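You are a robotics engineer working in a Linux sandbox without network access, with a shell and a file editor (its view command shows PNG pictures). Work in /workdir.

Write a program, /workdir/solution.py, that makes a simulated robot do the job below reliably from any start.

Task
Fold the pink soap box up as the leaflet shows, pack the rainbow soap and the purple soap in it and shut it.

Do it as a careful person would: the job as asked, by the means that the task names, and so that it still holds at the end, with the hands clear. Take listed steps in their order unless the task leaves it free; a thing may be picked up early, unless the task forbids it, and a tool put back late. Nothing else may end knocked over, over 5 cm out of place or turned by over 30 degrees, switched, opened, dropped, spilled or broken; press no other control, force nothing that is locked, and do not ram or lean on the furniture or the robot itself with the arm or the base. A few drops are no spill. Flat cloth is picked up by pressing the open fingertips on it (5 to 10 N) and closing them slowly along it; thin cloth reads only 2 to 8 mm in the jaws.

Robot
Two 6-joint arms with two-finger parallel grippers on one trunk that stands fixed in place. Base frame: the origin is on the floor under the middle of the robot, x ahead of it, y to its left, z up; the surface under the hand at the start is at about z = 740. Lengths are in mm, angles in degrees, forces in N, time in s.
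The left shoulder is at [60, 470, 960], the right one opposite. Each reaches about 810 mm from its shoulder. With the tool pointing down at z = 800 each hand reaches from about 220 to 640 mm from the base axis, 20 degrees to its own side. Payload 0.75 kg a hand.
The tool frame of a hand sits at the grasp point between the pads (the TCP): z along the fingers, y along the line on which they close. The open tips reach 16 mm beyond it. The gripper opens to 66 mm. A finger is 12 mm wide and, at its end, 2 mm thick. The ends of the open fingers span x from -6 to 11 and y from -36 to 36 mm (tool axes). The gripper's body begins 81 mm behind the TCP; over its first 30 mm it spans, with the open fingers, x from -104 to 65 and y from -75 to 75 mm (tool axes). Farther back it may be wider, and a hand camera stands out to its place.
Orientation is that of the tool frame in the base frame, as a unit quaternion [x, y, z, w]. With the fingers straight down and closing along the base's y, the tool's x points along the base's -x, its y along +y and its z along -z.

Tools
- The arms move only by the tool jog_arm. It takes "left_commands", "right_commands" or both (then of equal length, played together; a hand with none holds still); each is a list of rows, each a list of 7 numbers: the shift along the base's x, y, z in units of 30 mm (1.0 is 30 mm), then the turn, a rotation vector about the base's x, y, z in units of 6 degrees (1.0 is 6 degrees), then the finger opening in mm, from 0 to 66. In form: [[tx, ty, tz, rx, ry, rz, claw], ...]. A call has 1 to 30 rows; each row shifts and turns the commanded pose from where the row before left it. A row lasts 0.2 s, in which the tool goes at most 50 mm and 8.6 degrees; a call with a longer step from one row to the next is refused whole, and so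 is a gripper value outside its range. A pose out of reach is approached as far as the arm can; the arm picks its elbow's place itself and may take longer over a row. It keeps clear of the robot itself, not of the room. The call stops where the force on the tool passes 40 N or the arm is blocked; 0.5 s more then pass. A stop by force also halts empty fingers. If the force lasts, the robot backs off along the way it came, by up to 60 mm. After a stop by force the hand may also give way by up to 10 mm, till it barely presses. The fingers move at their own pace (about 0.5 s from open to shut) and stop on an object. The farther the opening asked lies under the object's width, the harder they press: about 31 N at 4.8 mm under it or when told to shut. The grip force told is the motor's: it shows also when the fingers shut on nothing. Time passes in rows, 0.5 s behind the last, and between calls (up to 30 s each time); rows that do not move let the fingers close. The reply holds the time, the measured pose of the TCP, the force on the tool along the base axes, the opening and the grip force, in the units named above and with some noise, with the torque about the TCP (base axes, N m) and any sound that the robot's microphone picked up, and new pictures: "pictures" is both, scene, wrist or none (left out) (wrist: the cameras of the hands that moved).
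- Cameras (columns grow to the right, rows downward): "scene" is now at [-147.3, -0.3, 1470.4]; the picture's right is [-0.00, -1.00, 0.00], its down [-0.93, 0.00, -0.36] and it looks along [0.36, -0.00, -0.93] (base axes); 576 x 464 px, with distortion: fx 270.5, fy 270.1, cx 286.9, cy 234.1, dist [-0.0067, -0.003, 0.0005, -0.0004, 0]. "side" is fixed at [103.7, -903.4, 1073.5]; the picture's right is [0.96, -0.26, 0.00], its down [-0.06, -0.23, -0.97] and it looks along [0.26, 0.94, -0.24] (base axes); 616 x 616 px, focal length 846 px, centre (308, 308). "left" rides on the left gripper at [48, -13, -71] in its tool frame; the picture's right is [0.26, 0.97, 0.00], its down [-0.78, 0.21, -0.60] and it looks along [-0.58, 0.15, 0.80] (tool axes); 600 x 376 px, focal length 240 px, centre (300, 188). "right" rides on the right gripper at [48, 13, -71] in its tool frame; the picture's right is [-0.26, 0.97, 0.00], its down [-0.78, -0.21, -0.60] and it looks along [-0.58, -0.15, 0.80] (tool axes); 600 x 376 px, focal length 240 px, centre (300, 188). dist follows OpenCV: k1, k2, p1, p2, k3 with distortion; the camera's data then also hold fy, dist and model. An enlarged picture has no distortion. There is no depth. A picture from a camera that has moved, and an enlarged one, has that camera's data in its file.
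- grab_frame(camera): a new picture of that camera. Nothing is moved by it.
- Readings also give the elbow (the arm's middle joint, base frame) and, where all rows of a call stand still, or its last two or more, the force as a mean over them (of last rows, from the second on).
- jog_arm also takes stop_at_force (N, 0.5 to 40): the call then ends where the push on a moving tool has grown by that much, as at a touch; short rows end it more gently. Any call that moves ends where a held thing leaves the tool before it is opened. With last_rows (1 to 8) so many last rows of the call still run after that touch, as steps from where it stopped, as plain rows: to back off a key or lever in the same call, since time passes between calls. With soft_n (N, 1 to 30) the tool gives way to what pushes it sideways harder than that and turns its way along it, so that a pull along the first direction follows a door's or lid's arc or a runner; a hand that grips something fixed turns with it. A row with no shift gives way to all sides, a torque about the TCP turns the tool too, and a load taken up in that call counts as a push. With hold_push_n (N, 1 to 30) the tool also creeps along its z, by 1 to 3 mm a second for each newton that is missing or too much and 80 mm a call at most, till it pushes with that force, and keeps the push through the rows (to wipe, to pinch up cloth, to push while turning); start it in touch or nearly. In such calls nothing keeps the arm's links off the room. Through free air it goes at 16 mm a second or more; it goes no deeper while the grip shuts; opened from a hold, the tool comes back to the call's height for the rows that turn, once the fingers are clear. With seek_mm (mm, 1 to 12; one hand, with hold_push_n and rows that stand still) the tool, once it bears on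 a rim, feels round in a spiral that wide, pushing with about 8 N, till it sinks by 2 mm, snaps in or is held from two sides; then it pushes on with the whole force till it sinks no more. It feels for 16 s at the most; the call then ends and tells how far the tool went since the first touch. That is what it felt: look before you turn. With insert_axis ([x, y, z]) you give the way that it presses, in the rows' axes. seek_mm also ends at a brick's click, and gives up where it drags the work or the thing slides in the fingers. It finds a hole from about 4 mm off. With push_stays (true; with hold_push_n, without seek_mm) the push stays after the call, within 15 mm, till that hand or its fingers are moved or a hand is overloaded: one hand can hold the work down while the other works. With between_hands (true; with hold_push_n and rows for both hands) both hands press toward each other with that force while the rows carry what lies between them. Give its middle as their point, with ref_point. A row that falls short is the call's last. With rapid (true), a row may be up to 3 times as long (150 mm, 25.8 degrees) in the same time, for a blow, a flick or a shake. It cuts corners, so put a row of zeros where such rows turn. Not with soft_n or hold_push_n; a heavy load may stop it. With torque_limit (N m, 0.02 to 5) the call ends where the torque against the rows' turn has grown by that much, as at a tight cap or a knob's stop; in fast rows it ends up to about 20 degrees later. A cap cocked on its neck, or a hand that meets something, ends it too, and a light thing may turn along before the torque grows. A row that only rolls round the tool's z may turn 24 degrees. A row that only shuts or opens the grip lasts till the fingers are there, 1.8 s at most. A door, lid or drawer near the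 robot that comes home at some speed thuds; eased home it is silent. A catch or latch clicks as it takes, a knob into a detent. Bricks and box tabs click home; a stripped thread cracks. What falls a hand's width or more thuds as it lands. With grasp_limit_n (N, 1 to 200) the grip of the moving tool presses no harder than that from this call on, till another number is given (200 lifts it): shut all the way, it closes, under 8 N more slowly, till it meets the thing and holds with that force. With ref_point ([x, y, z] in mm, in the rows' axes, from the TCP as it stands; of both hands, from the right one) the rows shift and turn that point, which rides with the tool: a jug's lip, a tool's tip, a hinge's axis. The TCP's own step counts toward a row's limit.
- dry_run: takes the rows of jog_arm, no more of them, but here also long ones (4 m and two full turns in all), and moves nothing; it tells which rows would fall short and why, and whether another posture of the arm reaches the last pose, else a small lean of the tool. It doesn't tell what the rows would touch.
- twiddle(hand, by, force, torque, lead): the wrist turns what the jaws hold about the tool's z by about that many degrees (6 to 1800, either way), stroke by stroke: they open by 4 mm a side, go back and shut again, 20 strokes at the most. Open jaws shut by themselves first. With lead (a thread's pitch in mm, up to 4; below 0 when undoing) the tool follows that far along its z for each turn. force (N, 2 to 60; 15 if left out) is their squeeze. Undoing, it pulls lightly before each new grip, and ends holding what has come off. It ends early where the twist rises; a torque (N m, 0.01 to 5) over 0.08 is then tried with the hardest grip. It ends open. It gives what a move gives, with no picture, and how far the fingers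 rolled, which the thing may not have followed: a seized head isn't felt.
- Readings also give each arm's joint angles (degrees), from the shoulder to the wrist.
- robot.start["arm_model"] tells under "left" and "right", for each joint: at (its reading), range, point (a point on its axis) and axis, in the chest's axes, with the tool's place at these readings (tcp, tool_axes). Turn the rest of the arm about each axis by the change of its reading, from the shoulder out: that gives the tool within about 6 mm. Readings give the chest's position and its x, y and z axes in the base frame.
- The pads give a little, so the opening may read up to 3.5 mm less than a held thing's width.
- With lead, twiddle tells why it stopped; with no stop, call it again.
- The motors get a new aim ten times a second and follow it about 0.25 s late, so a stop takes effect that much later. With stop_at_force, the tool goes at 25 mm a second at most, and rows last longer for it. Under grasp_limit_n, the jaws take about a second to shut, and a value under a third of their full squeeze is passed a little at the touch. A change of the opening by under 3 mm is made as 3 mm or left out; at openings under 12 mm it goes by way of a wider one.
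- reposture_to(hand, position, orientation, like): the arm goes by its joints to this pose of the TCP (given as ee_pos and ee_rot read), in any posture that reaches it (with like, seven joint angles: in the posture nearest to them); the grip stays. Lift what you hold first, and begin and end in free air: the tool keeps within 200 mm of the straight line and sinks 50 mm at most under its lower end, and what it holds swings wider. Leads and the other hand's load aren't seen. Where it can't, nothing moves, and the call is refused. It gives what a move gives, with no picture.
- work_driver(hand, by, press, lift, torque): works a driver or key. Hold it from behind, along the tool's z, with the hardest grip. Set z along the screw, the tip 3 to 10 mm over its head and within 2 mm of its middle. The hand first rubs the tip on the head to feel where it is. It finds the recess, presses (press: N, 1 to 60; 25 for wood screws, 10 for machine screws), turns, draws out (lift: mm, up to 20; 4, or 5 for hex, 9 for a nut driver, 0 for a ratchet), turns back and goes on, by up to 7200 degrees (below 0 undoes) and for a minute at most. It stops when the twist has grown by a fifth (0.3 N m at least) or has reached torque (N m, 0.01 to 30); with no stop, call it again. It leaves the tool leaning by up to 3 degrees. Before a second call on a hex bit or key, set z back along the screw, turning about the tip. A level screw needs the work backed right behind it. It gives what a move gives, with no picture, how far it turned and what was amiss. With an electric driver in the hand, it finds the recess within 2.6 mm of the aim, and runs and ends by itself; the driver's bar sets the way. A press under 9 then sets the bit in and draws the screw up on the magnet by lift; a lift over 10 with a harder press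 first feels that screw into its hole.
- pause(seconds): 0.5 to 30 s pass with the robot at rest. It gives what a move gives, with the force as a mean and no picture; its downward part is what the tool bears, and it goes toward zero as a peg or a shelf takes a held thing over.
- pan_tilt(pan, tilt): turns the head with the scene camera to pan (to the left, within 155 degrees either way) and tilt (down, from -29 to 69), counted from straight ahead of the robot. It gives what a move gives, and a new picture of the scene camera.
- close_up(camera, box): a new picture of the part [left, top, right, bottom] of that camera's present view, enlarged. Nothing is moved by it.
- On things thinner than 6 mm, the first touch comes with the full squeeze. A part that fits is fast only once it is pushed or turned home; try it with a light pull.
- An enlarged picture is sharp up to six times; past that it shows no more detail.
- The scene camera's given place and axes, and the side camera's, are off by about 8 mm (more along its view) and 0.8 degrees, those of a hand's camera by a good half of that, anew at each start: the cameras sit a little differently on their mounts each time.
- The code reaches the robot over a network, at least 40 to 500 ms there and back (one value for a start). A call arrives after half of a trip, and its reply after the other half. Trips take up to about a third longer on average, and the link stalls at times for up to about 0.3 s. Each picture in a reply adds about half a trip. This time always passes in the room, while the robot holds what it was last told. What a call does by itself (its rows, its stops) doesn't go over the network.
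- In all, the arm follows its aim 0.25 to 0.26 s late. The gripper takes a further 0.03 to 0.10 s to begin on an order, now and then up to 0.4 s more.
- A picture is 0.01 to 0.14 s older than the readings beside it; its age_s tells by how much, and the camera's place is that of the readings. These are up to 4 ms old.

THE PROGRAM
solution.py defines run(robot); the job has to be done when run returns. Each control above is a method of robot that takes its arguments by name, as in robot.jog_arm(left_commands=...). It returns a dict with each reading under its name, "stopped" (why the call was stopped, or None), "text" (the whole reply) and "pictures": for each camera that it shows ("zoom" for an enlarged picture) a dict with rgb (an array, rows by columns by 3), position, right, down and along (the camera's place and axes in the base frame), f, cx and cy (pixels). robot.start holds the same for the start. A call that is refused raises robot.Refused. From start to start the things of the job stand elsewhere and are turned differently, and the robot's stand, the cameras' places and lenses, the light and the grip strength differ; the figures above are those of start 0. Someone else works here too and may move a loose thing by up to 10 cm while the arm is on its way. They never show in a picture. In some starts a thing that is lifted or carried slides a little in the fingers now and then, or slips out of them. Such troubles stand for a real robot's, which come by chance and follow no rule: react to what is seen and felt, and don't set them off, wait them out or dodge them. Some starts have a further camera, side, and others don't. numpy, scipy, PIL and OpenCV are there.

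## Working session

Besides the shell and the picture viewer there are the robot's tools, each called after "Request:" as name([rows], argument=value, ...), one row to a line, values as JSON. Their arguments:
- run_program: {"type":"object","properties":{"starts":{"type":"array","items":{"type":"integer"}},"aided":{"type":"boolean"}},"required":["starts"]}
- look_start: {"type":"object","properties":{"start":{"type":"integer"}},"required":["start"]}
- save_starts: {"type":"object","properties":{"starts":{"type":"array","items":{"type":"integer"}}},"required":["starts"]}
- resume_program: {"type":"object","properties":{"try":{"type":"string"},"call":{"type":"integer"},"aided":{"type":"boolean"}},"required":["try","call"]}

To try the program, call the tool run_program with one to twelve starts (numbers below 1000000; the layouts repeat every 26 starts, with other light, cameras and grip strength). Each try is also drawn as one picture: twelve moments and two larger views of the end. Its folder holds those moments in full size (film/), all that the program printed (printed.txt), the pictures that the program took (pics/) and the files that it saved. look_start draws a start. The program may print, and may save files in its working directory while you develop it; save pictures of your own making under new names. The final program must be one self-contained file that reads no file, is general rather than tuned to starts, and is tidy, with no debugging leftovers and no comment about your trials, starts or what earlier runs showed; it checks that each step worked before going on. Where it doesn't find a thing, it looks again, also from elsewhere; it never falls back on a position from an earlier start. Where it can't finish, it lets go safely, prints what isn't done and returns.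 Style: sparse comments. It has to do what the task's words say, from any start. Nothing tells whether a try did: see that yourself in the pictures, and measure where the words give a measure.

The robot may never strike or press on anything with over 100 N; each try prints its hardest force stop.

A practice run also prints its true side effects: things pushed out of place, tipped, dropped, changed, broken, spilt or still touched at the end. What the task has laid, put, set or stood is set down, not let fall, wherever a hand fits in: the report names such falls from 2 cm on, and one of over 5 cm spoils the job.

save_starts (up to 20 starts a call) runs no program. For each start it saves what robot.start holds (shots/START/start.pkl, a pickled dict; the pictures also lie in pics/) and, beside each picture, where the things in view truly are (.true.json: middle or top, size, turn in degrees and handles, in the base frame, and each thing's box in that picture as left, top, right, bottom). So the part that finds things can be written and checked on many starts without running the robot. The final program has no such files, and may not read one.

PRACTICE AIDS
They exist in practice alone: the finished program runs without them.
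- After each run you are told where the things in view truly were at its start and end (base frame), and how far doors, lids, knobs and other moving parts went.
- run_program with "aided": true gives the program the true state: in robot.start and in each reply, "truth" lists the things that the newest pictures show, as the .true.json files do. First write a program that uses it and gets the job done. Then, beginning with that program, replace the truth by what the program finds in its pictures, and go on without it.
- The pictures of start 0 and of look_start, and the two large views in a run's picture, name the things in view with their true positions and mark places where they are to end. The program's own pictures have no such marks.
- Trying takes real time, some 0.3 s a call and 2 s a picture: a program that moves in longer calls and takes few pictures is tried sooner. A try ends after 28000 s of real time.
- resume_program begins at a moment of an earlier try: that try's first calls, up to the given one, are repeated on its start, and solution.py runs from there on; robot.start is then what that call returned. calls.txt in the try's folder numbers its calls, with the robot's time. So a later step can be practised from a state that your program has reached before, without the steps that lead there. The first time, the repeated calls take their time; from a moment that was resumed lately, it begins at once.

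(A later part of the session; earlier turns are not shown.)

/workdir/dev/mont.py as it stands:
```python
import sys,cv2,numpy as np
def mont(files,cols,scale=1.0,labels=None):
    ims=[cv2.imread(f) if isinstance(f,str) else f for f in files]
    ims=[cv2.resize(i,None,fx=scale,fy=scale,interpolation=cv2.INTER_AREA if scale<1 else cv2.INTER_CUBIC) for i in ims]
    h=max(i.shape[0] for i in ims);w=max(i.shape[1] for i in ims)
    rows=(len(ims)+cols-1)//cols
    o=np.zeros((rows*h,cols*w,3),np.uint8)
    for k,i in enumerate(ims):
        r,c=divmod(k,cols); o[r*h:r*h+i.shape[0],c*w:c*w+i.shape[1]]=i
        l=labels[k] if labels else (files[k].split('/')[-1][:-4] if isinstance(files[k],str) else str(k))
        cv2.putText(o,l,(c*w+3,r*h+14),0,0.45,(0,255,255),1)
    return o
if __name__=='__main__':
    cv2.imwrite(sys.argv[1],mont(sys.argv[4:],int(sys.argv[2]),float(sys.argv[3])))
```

View /workdir/dev/m.png

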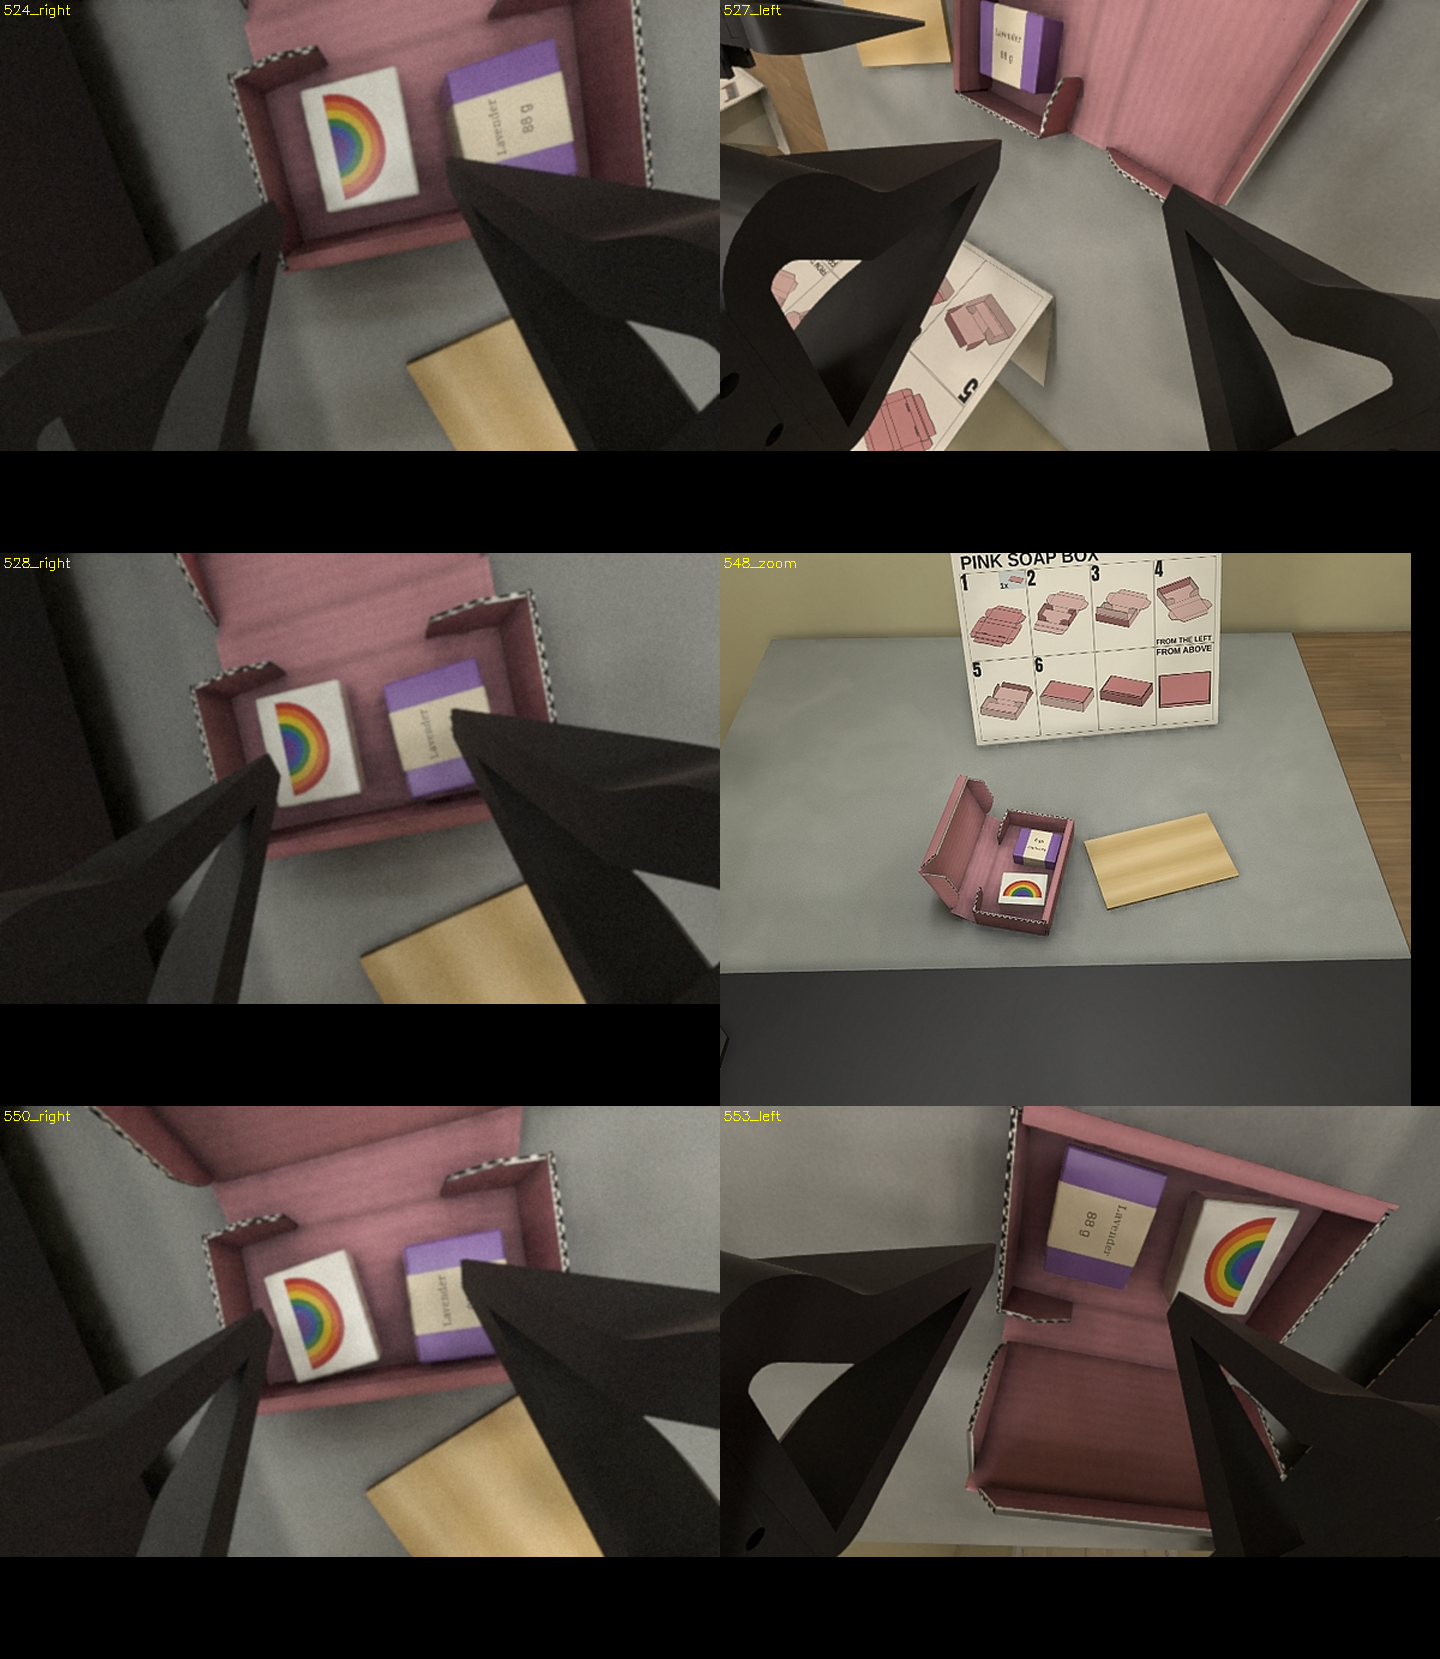

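```bash
cd /workdir && cat > solution.py <<'EOF'
def run(robot):
    def show(r):
        for t in r.get("truth") or []:
            print(t)
    s = robot.start
    print({k: v for k, v in s.items() if k not in ("pictures", "truth", "arm_model", "text")})
    for cam in ("scene", "left", "right", "side"):
        try:
            r = robot.grab_frame(camera=cam)
            print(cam)
            show(r)
        except Exception as e:
            print(cam, e)
    robot.close_up(camera="scene", box=[200, 230, 340, 350])
EOF
cat src/a_core.py | sed -n 1,420p
```

```text
"""Folds the pink mailer box, packs both soaps and shuts the lid."""
import re
from contextlib import suppress
from functools import lru_cache
from itertools import permutations, product

import cv2
import numpy as np
from scipy import ndimage, sparse
from scipy.optimize import least_squares
from scipy.sparse.csgraph import dijkstra
from scipy.spatial import cKDTree
from scipy.spatial.transform import Rotation

TABLE = 740.0
PLATFORM = 172, 830  # x and z of the front edge of the robot's platform
UP = np.array([0.0, 0.0, 1.0])
NO_FORCE = np.zeros(3)
TIP = np.array([2.7, 0.0, 16.0])  # middle between the finger ends, tool frame
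HOLD_READING = 31  # force read on the hand that holds the box down


class Failed(Exception):
    pass


class Slipped(Failed):
    pass


def first(items):
    return items[0]


def vec(*v):
    return np.array(v, float)


def unit(v):
    return np.asarray(v, float) / np.linalg.norm(v)


def cross(a, b):
    return vec(a[1] * b[2] - a[2] * b[1], a[2] * b[0] - a[0] * b[2], a[0] * b[1] - a[1] * b[0])


def exp3(w):
    return cv2.Rodrigues(np.asarray(w, float))[0]


def log3(R):
    v = vec(R[2, 1] - R[1, 2], R[0, 2] - R[2, 0], R[1, 0] - R[0, 1]) / 2
    s, c = np.linalg.norm(v), (np.trace(R) - 1) / 2
    if c < -0.99:
        return Rotation.from_matrix(R).as_rotvec()
    return v if s < 1e-9 else v * np.arctan2(s, c) / s


def turn(axis, degrees):
    return exp3(unit(axis) * np.radians(degrees))


def wrap(degrees):
    return (degrees + 180) % 360 - 180


def sind(a):
    return np.sin(np.radians(a))


def cosd(a):
    return np.cos(np.radians(a))


class Pose:
    def __init__(self, p, R=np.eye(3)):
        self.p, self.R = np.array(p, float), R

    def __mul__(self, other):
        return Pose(self.p + self.R @ other.p, self.R @ other.R)

    def __call__(self, points):
        return np.asarray(points, float) @ self.R.T + self.p

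    def inv(self):
        return Pose(-self.R.T @ self.p, self.R.T)

    def shifted(self, *d):
        return Pose(self.p + np.ravel(d), self.R)

    def to(self, other):
        return np.r_[other.p - self.p, log3(other.R @ self.R.T)]

    def step(self, d):
        return Pose(self.p + d[:3], exp3(d[3:]) @ self.R)

    def swung(self, point, axis, degrees):
        R = turn(axis, degrees)
        return Pose(point + R @ (self.p - point), R @ self.R)

    @property
    def yaw(self):
        return np.degrees(np.arctan2(self.R[1, 0], self.R[0, 0]))


ORIGIN = Pose((0, 0, 0))


def flat_pose(x, y, yaw):
    return Pose([x, y, TABLE], turn(UP, yaw))


def aim(heading, lean, roll=0.0):
    """Tool axes for fingers that lean from straight down toward a heading.

    At roll 0 the jaws close crosswise to the heading, with the camera below the fingers.
    """
    return turn(UP, heading) @ turn((0, 1, 0), 180 - lean) @ turn(UP, roll)


def heading_of(direction):
    return np.degrees(np.arctan2(direction[1], direction[0]))


def placed(point, R, on_hand):
    return Pose(point - R @ np.array(on_hand, float), R)


@lru_cache
def hand_points(opening, spacing=12):
    """Points that fill the hand. Its parts are given by cross sections: x from, to, y from, to, way behind the ends."""
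    parts = [[(-22, 22, -77, 77, 85), (-42, 28, -77, 77, 115)], [(30, 62, -26, 26, 84), (30, 62, -26, 26, 112)],
             [(-113, -105, -25, 25, 103), (-126, -40, -25, 25, 127), (-76, -40, -25, 25, 152)],
             [(-48, 30, -28, 28, 115), (-48, 30, -28, 28, 235)]]
    finger = vec((-5, 5, 0, 2, 0), (-30, 28, 4.5, 27, 57), (-24, 24, 4.5, 27, 85)) + vec(0, 0, 1, 1, 0) * opening / 2
    parts += [finger, finger * (1, 1, -1, -1, 1)]
    between = lambda a, b, length: np.linspace(a, b, int(abs(length) / spacing) + 2)
    return np.unique([(x, y, -depth) for part in parts for a, b in zip(part, part[1:])
                      for x0, x1, y0, y1, depth in between(a, b, b[4] - a[4])
                      for x in between(x0, x1, x1 - x0) for y in between(y0, y1, y1 - y0)], axis=0)


def yawed(degrees):
    c, s = cosd(degrees), sind(degrees)
    return np.stack([c, -s, 0 * c, s, c, 0 * c, 0 * c, 0 * c, 0 * c + 1], -1).reshape(*np.shape(degrees), 3, 3)


class Arm:
    """Kinematics, calibration and friction feed-forward of one arm. Poses are those of the finger ends."""

    JOINTS = [0, 1, 3, 4, 5, 6]
    BAND = np.radians([0.2, 0.55, 0.45, 0.15, 0.18, 0.15])
    BAND_PER_NM = np.radians([0, 0.075, 0, 0, 0, 0])
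    SAG_PER_NM = np.radians([0, 0.17, 0.085, 0, 0, 0])
    STIFFNESS = vec(140, 260, 230, 60, 60, 30)
    # joint zeros, link lag, link sag (degrees), camera shift (mm), camera turn (degrees)
    CAL_MEAN = np.r_[np.zeros(6), -0.05, -0.15, -0.15, -0.12, -0.05, -0.1, np.zeros(8)]
    CAL_SD = np.r_[1, 1, 1, 2.5, 2.5, 2.5, np.full(6, 0.05), 0.06, 0.15, np.full(3, 4.0), np.full(3, 0.35)]

    def __init__(self, start, name):
        model, chest = start["arm_model"][name], np.array(start["chest position"])
        self.name, self.sign = name, 1 if name == "left" else -1
        self.zero = np.radians(model["at"])[self.JOINTS]
        self.limits = np.radians(model["range"])[self.JOINTS]
        self.points = np.array(model["point"])[self.JOINTS] + chest
        self.axes = np.array([unit(model["axis"][j]) for j in self.JOINTS])
        axes = Rotation.from_matrix(np.array(model["tool_axes"]).T).as_matrix()
        self.home = Pose(model["tcp"] + chest, axes)
        self.stretched = self.fk(np.zeros(6))
        self.rest = Pose((380, 470 * self.sign, 950), aim(0, 10))
        self.cal = self.CAL_MEAN.copy()
        self.side = np.zeros(6)
        self.read(start)
        self.claw = 66.0
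        self.trim = np.zeros(18)  # offset of the command, friction band, local rest
        self.trim_cov = np.diag(np.radians([0] * 6 + [0.1, 0.2, 0.1] + [0.06] * 9) ** 2)
        self.give_in()
        self.guess_command()

    def read(self, reply):
        get = lambda key: np.array(reply[f"{self.name}_{key}"], float)
        tcp = Pose(get("ee_pos"), Rotation.from_quat(get("ee_rot")).as_matrix())
        self.q = self.ik(tcp, np.radians(get("joint angles"))[self.JOINTS])[0]
        self.force, self.width = get("ft_force"), float(get("gripper_width"))

    def give_in(self):
        self.goal, self.load, self.strain = self.q.copy(), NO_FORCE, np.zeros(6)

    def guess_command(self, unplayed=None):
        """Estimates the robot's commanded pose, from the readings or by going back over rows that weren't played."""
        if unplayed is None:
            self.sent, self.trim[:6] = self.fk(self.q - self.SAG_PER_NM * self.gravity(self.q))[0], 0
        for row in reversed(unplayed or []):
            self.sent = self.sent.step(-np.r_[np.multiply(row[:3], 30), np.radians(row[3:6]) * 6])
        self.trim_cov[:6] = self.trim_cov[:, :6] = 0
        self.trim_cov[:6, :6] = np.diag(np.r_[2, 2, 6, np.radians([0.7] * 3)] ** 2)

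    def fk(self, q):
        R, t, axes, points = np.eye(3), np.zeros(3), [], []
        for axis, point, angle in zip(self.axes, self.points, q - self.zero):
            axes.append(R @ axis)
            points.append(R @ point + t)
            R = R @ exp3(axis * angle)
            t = points[-1] - R @ point
        return Pose(t, R) * self.home, np.array(axes), np.array(points)

    def jacobian(self, q, offset=np.zeros(3)):
        tcp, axes, points = self.fk(q)
        return tcp, np.r_[np.cross(axes, tcp(offset) - points).T, axes.T]

    def ik(self, tcp, q):
        weight = vec(1, 1, 1, 200, 200, 200)
        for _ in range(40):
            now, J = self.jacobian(q)
            error, J = now.to(tcp) * weight, J * weight[:, None]
            if np.linalg.norm(error) < 0.02:
                break
            d = np.linalg.solve(J.T @ J + 4 * np.eye(6), J.T @ error)
            q = np.clip(q + d * min(1, 0.3 / np.abs(d).max()), *self.limits.T)
        return q, np.linalg.norm(error)

    def gravity(self, q):
        tcp, axes, p = self.fk(q)
        fore = 0.9 * (p[2] + p[4]) / 2 + 0.3 * p[5] + 0.7 * tcp((0, 0, -100))
        moments = fore + 0.8 * (p[1] + p[2]) / 2 - 2.7 * p[1], fore - 1.9 * p[2]
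        return vec(0, *[-0.0098 * axes[j + 1] @ cross(m, UP) for j, m in enumerate(moments)], 0, 0, 0)

    def slack(self, gravity, side, cal):
        sag = vec(0, cal[12] * (gravity[1] - 7.5), cal[13] * (gravity[2] - 4), 0, 0, 0)
        return np.radians(cal[:6] + cal[6:12] * side + sag)

    def true_tcp(self, q, side, cal):
        return self.fk(q + self.slack(self.gravity(q), side, cal))[0]

    @property
    def pose(self):
        return self.true_tcp(self.q, self.side, self.cal) * Pose(TIP)

    @property
    def target(self):
        return self.true_tcp(self.goal, self.side, self.cal) * Pose(TIP)

    def mount(self, view):
        return self.fk(self.q)[0].inv() * view.pose

    def camera(self, mount, q=None, side=None, cal=None):
        q, side, cal = (self.q, self.side, self.cal) if q is None else (q, side, cal)
        return self.true_tcp(q, side, cal) * mount.step(np.r_[cal[14:17], np.radians(cal[17:])])

    def trim_matrix(self, q, side):
        tcp, J = self.jacobian(q)
        weight = vec(1, 1, 1, 200, 200, 200)
        J = J * weight[:, None]
        inverse = np.linalg.solve(J.T @ J + 400 * np.eye(6), J.T) * weight
        return np.c_[inverse[:, :3], inverse[:, 3:] @ tcp.R, np.diag(side), np.eye(6)]

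    def motor_aim(self, q, side, load):
        g = self.gravity(q)
        push = self.jacobian(q, TIP)[1][:3].T @ load / 1000 / self.STIFFNESS
        band = self.BAND + self.BAND_PER_NM * np.abs(g)
        return q + band * side - self.SAG_PER_NM * g + push + self.strain + self.trim_matrix(q, side) @ self.trim

    def learn(self, moved):
        """After a move through free air, what is left of the error trims the feed-forward."""
        drift = np.radians(0.1) * min(1.0, np.abs(moved).max() / 0.3 + 0.2)
        self.trim_cov[12:, 12:] += np.eye(6) * drift ** 2
        sliding = np.abs(self.side) > 0.99
        if sliding.any():
            H = self.trim_matrix(self.goal, self.side)[sliding]
            gain = self.trim_cov @ H.T @ np.linalg.inv(H @ self.trim_cov @ H.T + np.eye(len(H)) * np.radians(0.07) ** 2)
            self.trim += gain @ np.clip((self.goal - self.q)[sliding], -0.03, 0.03)
            self.trim_cov -= gain @ H @ self.trim_cov

    def absorb(self, limit):
        """What the joints lag behind under a load is kept as a lead of the command, up to a force."""
        strain = self.strain + self.goal - self.q
        J = self.jacobian(self.q, TIP)[1][:3]
        force = np.linalg.solve(J @ (J / self.STIFFNESS).T / 1000, J @ strain)
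        self.strain, self.goal = strain * min(1, limit / (np.linalg.norm(force) + 1e-6)), self.q.copy()

    def trace(self, poses, speed):
        """Link angles along straight lines through the poses."""
        now, path = self.target, []
        q = self.goal + self.slack(self.gravity(self.goal), self.side, self.cal)
        for pose in poses:
            d = now.to(pose)
            n = int(np.ceil(max(np.linalg.norm(d[:3]) / speed, np.linalg.norm(d[3:]) / min(0.1, speed / 90), 1e-3)))
            for k in range(1, n + 1):
                q, miss = self.ik(now.step(d * k / n) * Pose(-TIP), q)
                if miss > 3:
                    raise Failed(f"the {self.name} hand can't reach {pose.p.round()}")
                path.append(q)
            now = pose
        return path

    def postures(self, p, R):
        """Joint angles (degrees) for many poses at once, and the weight's moment on the shoulder."""
        tcp, _, joints = self.stretched
        upper, fore = joints[2] - joints[1], np.linalg.norm(joints[4] - joints[2])
        hand = tcp(TIP) - joints[4]
        wrist = p - R @ hand - joints[1]
        azimuth, out = heading_of(wrist.T), np.hypot(wrist[:, 0], wrist[:, 1])
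        span, length = np.linalg.norm(wrist, axis=1), np.linalg.norm(upper)
        corner = lambda a, b: np.degrees(np.arccos(np.clip((a * a + span * span - b * b) / (2 * a * span), -1, 1)))
        slope = np.degrees(np.arctan2(out, wrist[:, 2]))
        rise, dip = slope - corner(length, fore), slope + corner(fore, length)
        shoulder = rise - heading_of(upper[[2, 0]])
        M = yawed(-azimuth) @ R
        s, c = sind(dip)[:, None], cosd(dip)[:, None]
        x, y, z = c * M[:, 0] - s * M[:, 2], M[:, 1], s * M[:, 0] + c * M[:, 2]
        q = np.c_[-azimuth, shoulder, dip - shoulder, -heading_of([x[:, 2], y[:, 2]]),
                  np.degrees(np.arccos(np.clip(z[:, 2], -1, 1))), -heading_of([-z[:, 0], z[:, 1]])]
        q[:, [0, 3, 5]] *= self.sign
        return q, 0.0098 * (0.85 * length * sind(rise) + 1.45 * out + 102 * M[:, 0, 2])

    def route(self, pose, detour):
        """Poses on the way that the joints would take, raised so that it doesn't sag, and shifted by a detour."""
        end, start = np.radians(self.postures(pose.p[None], pose.R[None])[0][0]), self.target
        way = [start.shifted(detour)]
        for k in np.linspace(0, 1, int(np.abs(end - self.goal).max() / 0.4) + 2)[1:-1]:
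            at = self.fk(self.goal + k * (end - self.goal))[0] * Pose(TIP)
            at.p[2] = max(at.p[2], start.p[2] + k * (pose.p[2] - start.p[2]))
            way.append(at.shifted(detour))
        way.append(pose.shifted(detour))
        return way + [pose] if np.any(detour) else way[1:]

    def stay(self, count, claw=None, load=None):
        return self.rows([self.target] * count, claw=claw, load=load)

    def row(self, q):
        tcp = self.fk(q)[0]
        d, self.sent = self.sent.to(tcp), tcp
        n = int(max(np.linalg.norm(d[:3]) / 48, np.degrees(np.linalg.norm(d[3:])) / 8.4)) + 1
        return [[*map(float, d[:3] / 30 / n), *map(float, np.degrees(d[3:]) / 6 / n), float(self.claw)]] * n

    def rows(self, poses, speed=10.0, claw=None, load=None):
        """Rows through the poses. Speed is in mm a row; load is the force to exert by the end."""
        rows, path = [], self.trace(poses, speed)
        link = self.goal + self.slack(self.gravity(self.goal), self.side, self.cal)
        load0, load1 = self.load, self.load if load is None else np.array(load, float)
        self.claw = self.claw if claw is None else claw
        relax = 0 if load is None else self.strain / len(path)
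        for k, q in enumerate(path):
            side = np.clip(self.side + (q - link) / np.radians(0.05), -1, 1)
            # Joints that turn back are first taken across their dead band.
            if np.abs(side - self.side)[:3].max() > 1 and np.abs(q - link).max() < 0.04:
                here = link - self.slack(self.gravity(self.goal), side, self.cal)
                rows += self.row(self.motor_aim(here, side, self.load))
            self.side, link = side, q
            self.load, self.strain = load0 + (load1 - load0) * (k + 1) / len(path), self.strain - relax
            self.goal = q - self.slack(self.gravity(self.goal), side, self.cal)
            rows += self.row(self.motor_aim(self.goal, side, self.load))
        return rows


class Rig:
    def __init__(self, robot):
        self.robot = robot
        self.left, self.right = Arm(robot.start, "left"), Arm(robot.start, "right")
        self.arms = self.left, self.right
        self.room = None
        self.grey = {}

    def other(self, arm):
        return self.right if arm is self.left else self.left

    @staticmethod
    def pad(rows):
        length = max(map(len, rows.values()))
        for arm, own in rows.items():
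            own += [[0.0] * 6 + [float(arm.claw)]] * (length - len(own))
        return length

    def send(self, rows):
        for k in range(0, self.pad(rows), 30):
            reply = self.robot.jog_arm(**{f"{arm.name}_commands": own[k:k + 30] for arm, own in rows.items()})
            for arm in self.arms:
                arm.read(reply)
            if reply["stopped"]:
                LOG("STOP", reply["stopped"][:90], "now the measured" in reply["stopped"])  #DEV
                self.after_stop(rows)
                raise (Slipped if "left the tool" in reply["stopped"] else Failed)(reply["stopped"])
            if "out of reach" in reply["text"]:
                LOG("REACH", [l[:200] for l in reply["text"].split("\n") if "out of reach" in l])  #DEV
                played = k + int(re.search(r"out of reach.*?row (\d+)", reply["text"])[1]) - 1
                for arm, own in rows.items():
                    arm.guess_command(own[played:] if arm.load.any() else None)
                    arm.give_in()
                raise Failed("a pose was out of reach")
        return reply

    def after_stop(self, moved):
        """A stop sets the command of both arms to where they are. An arm that was only pressing presses again."""
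        for arm in self.arms:
            arm.guess_command()
            if arm in moved:
                arm.give_in()
        for arm in self.arms:
            if arm.load.any():
                load, arm.load = arm.load, NO_FORCE
                self.send({arm: arm.stay(4, load=load)})
                if np.linalg.norm(arm.force) > HOLD_READING:
                    self.bear_down(arm)

    def move(self, arm, *poses, speed=25.0, claw=None, load=None, free=False):
        """Free tells that nothing is touched, so that the move may trim the feed-forward."""
        before = arm.goal
        self.send({arm: arm.rows(poses or [arm.target], speed, claw, load)})
        if free:
            lag = np.linalg.norm(arm.pose.p - arm.target.p)
            if lag > 7: LOG("LAG", arm.name, arm.pose.p - arm.target.p)  #DEV
            if lag > 25:
                arm.give_in()
                arm.guess_command()
                raise Failed(f"the {arm.name} hand is held up")
            arm.learn(arm.goal - before)

    def travel(self, arm, pose, *then, claw=None, speed=35):
        """Goes through free air, by a detour where the short way comes too near the other hand or the room."""
        other = self.other(arm)
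```

Request:
resume_program(try="104_start382", call=487, aided=true)

```text
start 382: the program ran to its end; ended at 1102 s after 5 calls; force stops 0; side effects: soap box flap is still touched; gb rainbow is still touched; gb purple is still touched; picture: runs/105_start382/film.png
truly, at the start (base frame, mm): pink soap box middle [274.0, 105.0, 741.0], turned -79.0 degrees; rainbow soap middle [395.0, -175.0, 758.0], turned 19.0 degrees; pink soap box inside top [275.0, 105.0, 743.0], turned -79.0 degrees; purple soap middle [371.0, -82.0, 758.0], turned 12.0 degrees; soap board middle [383.0, -129.0, 743.0], turned 15.0 degrees; pink soap box right back ear middle [361.0, 16.0, 741.0], turned to 0.0 degrees (shut 90.0, open 0.0); pink soap box right side middle [294.0, 2.0, 741.0], turned to 0.0 degrees (shut 90.0, open 0.0); pink soap box right lid wing middle [426.0, 38.0, 741.0], turned to 0.0 degrees (shut 90.0, open 0.0); pink soap box front wall middle [205.0, 91.0, 741.0], turned to -0.0 degrees (shut 90.0, open 0.0); pink soap box back wall middle [342.0, 118.0, 741.0], turned to -0.0 degrees (shut 90.0, open 0.0); pink soap box right front ear middle [225.0, -11.0, 741.0], turned to 0.0 degrees (shut 90.0, open 0.0); pink soap box wall top middle [184.0, 87.0, 741.0], turned to -0.0 degrees (shut 90.0, open 0.0); pink soap box inner wall middle [164.0, 83.0, 741.0], turned to -0.0 degrees (shut 90.0, open 0.0); pink soap box left side middle [253.0, 207.0, 741.0], turned to 0.0 degrees (shut 90.0, open 0.0); pink soap box lid middle [405.0, 131.0, 741.0], turned to -0.0 degrees (shut 90.0, open 0.0); pink soap box left back ear middle [321.0, 220.0, 741.0], turned to 0.0 degrees (shut 90.0, open 0.0)
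truly, at the end (base frame, mm): pink soap box middle [345.0, 88.0, 741.0], turned -3.0 degrees; rainbow soap middle [311.0, 94.0, 755.0], turned -94.0 degrees; pink soap box inside top [345.0, 90.0, 743.0], turned -3.0 degrees; purple soap middle [384.0, 82.0, 755.0], turned 90.0 degrees; pink soap box wall top middle [342.0, 40.0, 778.0], turned to 82.7 degrees (shut 90.0, open 0.0); pink soap box lid middle [347.0, 142.0, 806.0], turned to 78.2 degrees (shut 90.0, open 0.0); pink soap box inner wall middle [343.0, 44.0, 761.0], turned to 96.1 degrees (shut 90.0, open 0.0); pink soap box front wall middle [342.0, 37.0, 760.0], turned to 89.1 degrees (shut 90.0, open 0.0); pink soap box lid flap middle [346.0, 105.0, 845.0], turned to 61.7 degrees (shut 90.0, open 0.0); pink soap box left front ear middle [277.0, 43.0, 760.0], turned to 89.4 degrees (shut 90.0, open 0.0); pink soap box back wall middle [348.0, 153.0, 754.0], turned to 42.8 degrees (shut 90.0, open 0.0); pink soap box left side middle [258.0, 93.0, 760.0], turned to 88.1 degrees (shut 90.0, open 0.0); pink soap box left back ear middle [281.0, 138.0, 760.0], turned to 95.5 degrees (shut 90.0, open 0.0); pink soap box left lid wing middle [266.0, 134.0, 801.0], turned to 96.4 degrees (shut 90.0, open 0.0); pink soap box right side middle [432.0, 84.0, 760.0], turned to 88.1 degrees (shut 90.0, open 0.0); pink soap box right back ear middle [413.0, 132.0, 760.0], turned to 94.5 degrees (shut 90.0, open 0.0)
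truly, parts that move: pink soap box right back ear turns from 90 (shut) to 0 (open) degrees: 0 at the start, -11.8 to 144.3 on the way, 94.5 at the end; pink soap box right side turns from 90 (shut) to 0 (open) degrees: 0 at the start, 0 to 139.8 on the way, 88.1 at the end; pink soap box right lid wing turns from 90 (shut) to 0 (open) degrees: 0 at the start, -0.1 to 167.2 on the way, 91.3 at the end; pink soap box front wall turns from 90 (shut) to 0 (open) degrees: -0 at the start, -0 to 91.6 on the way, 89.1 at the end; pink soap box back wall turns from 90 (shut) to 0 (open) degrees: -0 at the start, -0.2 to 44.8 on the way, 42.8 at the end; pink soap box right front ear turns from 90 (shut) to 0 (open) degrees: 0 at the start, -11.8 to 142.5 on the way, 89.4 at the end; pink soap box wall top turns from 90 (shut) to 0 (open) degrees: -0 at the start, -0 to 111.5 on the way, 82.7 at the end; pink soap box inner wall turns from 90 (shut) to 0 (open) degrees: -0 at the start, -1.3 to 107.9 on the way, 96.1 at the end
': -3.0}
{'name': 'purple soap', 'centre': [384.0, 82.0, 755.0], 'size': [64.0, 50.0, 24.0], 'yaw': 90.0, 'tilt': 0, 'foot_top_z': [743.0, 767.0]}
{'name': 'pink soap box wall top', 'centre': [342.0, 40.0, 778.0], 'moves': 'turns', 'axis': [-1.0, 0.05, 0.0], 'pivot': [342.0, 36.0, 777.0], 'now': 82.7, 'shut_open': [90.0, 0.0]}
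{'name': 'pink soap box lid', 'centre': [347.0, 142.0, 806.0], 'moves': 'turns', 'axis': [1.0, -0.05, 0.0], 'pivot': [348.0, 166.0, 766.0], 'now': 78.2, 'shut_open': [90.0, 0.0]}
{'name': 'pink soap box inner wall', 'centre': [343.0, 44.0, 761.0], 'handles': [[343.0, 44.0, 751.0]], 'moves': 'turns', 'axis': [-1.0, 0.05, 0.0], 'pivot': [343.0, 43.0, 778.0], 'now': 96.1, 'shut_open': [90.0, 0.0]}
{'name': 'pink soap box front wall', 'centre': [342.0, 37.0, 760.0], 'moves': 'turns', 'axis': [-1.0, 0.05, 0.0], 'pivot': [342.0, 37.0, 741.0], 'now': 89.1, 'shut_open': [90.0, 0.0]}
{'name': 'pink soap box lid flap', 'centre': [346.0, 105.0, 845.0], 'handles': [[345.0, 98.0, 845.0]], 'moves': 'turns', 'axis': [1.0, -0.05, 0.0], 'pivot': [346.0, 118.0, 846.0], 'now': 61.7, 'shut_open': [90.0, 0.0]}
{'name': 'pink soap box back wall', 'centre': [348.0, 153.0, 754.0], 'moves': 'turns', 'axis': [1.0, -0.05, 0.0], 'pivot': [347.0, 140.0, 741.0], 'now': 42.8, 'shut_open': [90.0, 0.0]}
{'name': 'pink soap box left side', 'centre': [258.0, 93.0, 760.0], 'moves': 'turns', 'axis': [0.05, 1.0, 0.0], 'pivot': [258.0, 93.0, 741.0], 'now': 88.1, 'shut_open': [90.0, 0.0]}
{'name': 'pink soap box left back ear', 'centre': [281.0, 138.0, 760.0], 'handles': [[295.0, 136.0, 753.0]], 'moves': 'turns', 'axis': [0.03, 0.0, -1.0], 'pivot': [260.0, 141.0, 760.0], 'now': 95.3, 'shut_open': [90.0, 0.0]}
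{'name': 'pink soap box left lid wing', 'centre': [266.0, 134.0, 801.0], 'handles': [[267.0, 124.0, 804.0]], 'moves': 'turns', 'axis': [-0.02, -0.51, 0.86], 'pivot': [265.0, 146.0, 806.0], 'now': 96.4, 'shut_open': [90.0, 0.0]}
{'name': 'pink soap box right side', 'centre': [432.0, 84.0, 760.0], 'moves': 'turns', 'axis': [-0.05, -1.0, 0.0], 'pivot': [431.0, 84.0, 741.0], 'now': 88.1, 'shut_open': [90.0, 0.0]}
{'name': 'pink soap box right back ear', 'centre': [413.0, 132.0, 760.0], 'handles': [[398.0, 131.0, 756.0]], 'moves': 'turns', 'axis': [0.03, 0.0, 1.0], 'pivot': [434.0, 132.0, 760.0], 'now': 94.3, 'shut_open': [90.0, 0.0]}
{'name': 'soap board', 'centre': [383.0, -128.0, 743.0], 'size': [120.0, 200.0, 6.0], 'yaw': 15.0, 'tilt': 0, 'foot_top_z': [740.0, 746.0]}
```

```bash
cd /workdir && cp dev/solution_v10.py solution.py; head -c 2500 runs/105_start382/printed.txt; ls runs/105_start382/pics; python3 dev/mont.py dev/m.png 2 1.1 runs/105_start382/pics/*.png
```

```text
{'stopped': None, 't': 1101.5, 'left_ee_pos': [362.7, 155.0, 848.2], 'left_ee_rot': [-0.037, 0.929, -0.367, -0.018], 'left_ft_force': [-0.5, 1.5, 13.1], 'left_mean force': [-0.3, 0.76, 12.38], 'left_wrist_torque': [-0.42, 0.11, -0.15], 'left_gripper_width': 64.8, 'left_grip_force': 3.2, 'left_joint angles': [30.4, 19.8, 0.0, 119.7, 69.9, 39.1, -21.5], 'left_elbow': [196.0, 390.1, 1222.1], 'right_ee_pos': [342.1, 69.5, 778.3], 'right_ee_rot': [0.701, 0.659, 0.196, -0.187], 'right_ft_force': [2.9, 2.2, 24.2], 'right_mean force': [3.05, 2.58, 23.18], 'right_wrist_torque': [0.13, 0.26, 0.01], 'right_gripper_width': 60.3, 'right_grip_force': 0.1, 'right_joint angles': [57.6, 48.8, 0.0, 74.4, 28.7, 32.1, 129.9], 'right_elbow': [201.8, -246.0, 1113.1], 'chest position': [-0.3, -0.1, 960.1], 'chest axes': [[1.0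, 0.0, 0.0003], [0.0, 1.0, 0.0001], [-0.0003, -0.0001, 1.0]], 'head pan, tilt': [0.0, 53.0]}
scene
{'name': 'pink soap box', 'centre': [345.0, 88.0, 741.0], 'size': [173.0, 103.0, 3.0], 'yaw': -3.0, 'tilt': 0, 'foot_top_z': [740.0, 743.0]}
{'name': 'rainbow soap', 'centre': [311.0, 94.0, 755.0], 'size': [64.0, 50.0, 24.0], 'yaw': -94.0, 'tilt': 0, 'foot_top_z': [743.0, 767.0]}
{'name': 'pink soap box inside', 'top': [345.0, 90.0, 743.0], 'size': [146.0, 66.0], 'yaw': -3.0}
{'name': 'purple soap', 'centre': [384.0, 82.0, 755.0], 'size': [64.0, 50.0, 24.0], 'yaw': 90.0, 'tilt': 0, 'foot_top_z': [743.0, 767.0]}
{'name': 'pink soap box wall top', 'centre': [342.0, 40.0, 778.0], 'moves': 'turns', 'axis': [-1.0, 0.05, 0.0], 'pivot': [342.0, 36.0, 777.0], 'now': 82.7, 'shut_open': [90.0, 0.0]}
{'name': 'pink soap box lid', 'centre': [347.0, 142.0, 806.0], 'moves': 'turns', 'axis': [1.0, -0.05, 0.0], 'pivot': [348.0, 166.0, 766.0], 'now': 78.1, 'shut_open': [90.0, 0.0]}
{'name': 'pink soap box inner wall', 'centre': [343.0, 44.0, 761.0], 'handles': [[343.0, 44.0, 751.0]], 'moves': 'turns', 'axis': [-1.0, 0.05, 0.0], 'pivot': [343.0, 43.0, 778.0], 'now': 96.1, 'shut_open': [90.0, 0.0]}
{'name': 'pink soap box front wall', 'centre': [342.0, 37.0, 760.0], 'moves': 'turns', 'axis': [-1.0, 0.05, 0.0], 'pivot': [342.0, 37.0, 741.0], 'now': 89.1, 'shut_open': [90.0, 0.0]}
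{'name': 'pink soap box lid flap', 'centre': [346.0, 105.0, 845.0], 'handles': [[345.0, 98.0, 845.0]], 'moves': 'turns', 'axis': [1.0, -0.05, 0.0], 'pivot': [346.0, 118.0, 846.0], 'now': 61.7, 'shut_open': [90.0, 0.0]}
{'name': 'pink soap box left front ear', 'centre': [277.0, 43.0, 760.0], 'handles': [[2538_scene.json
538_scene.png
539_left.json
539_left.png
540_right.json
540_right.png
541_side.json
541_side.png
542_zoom.json
542_zoom.png
```

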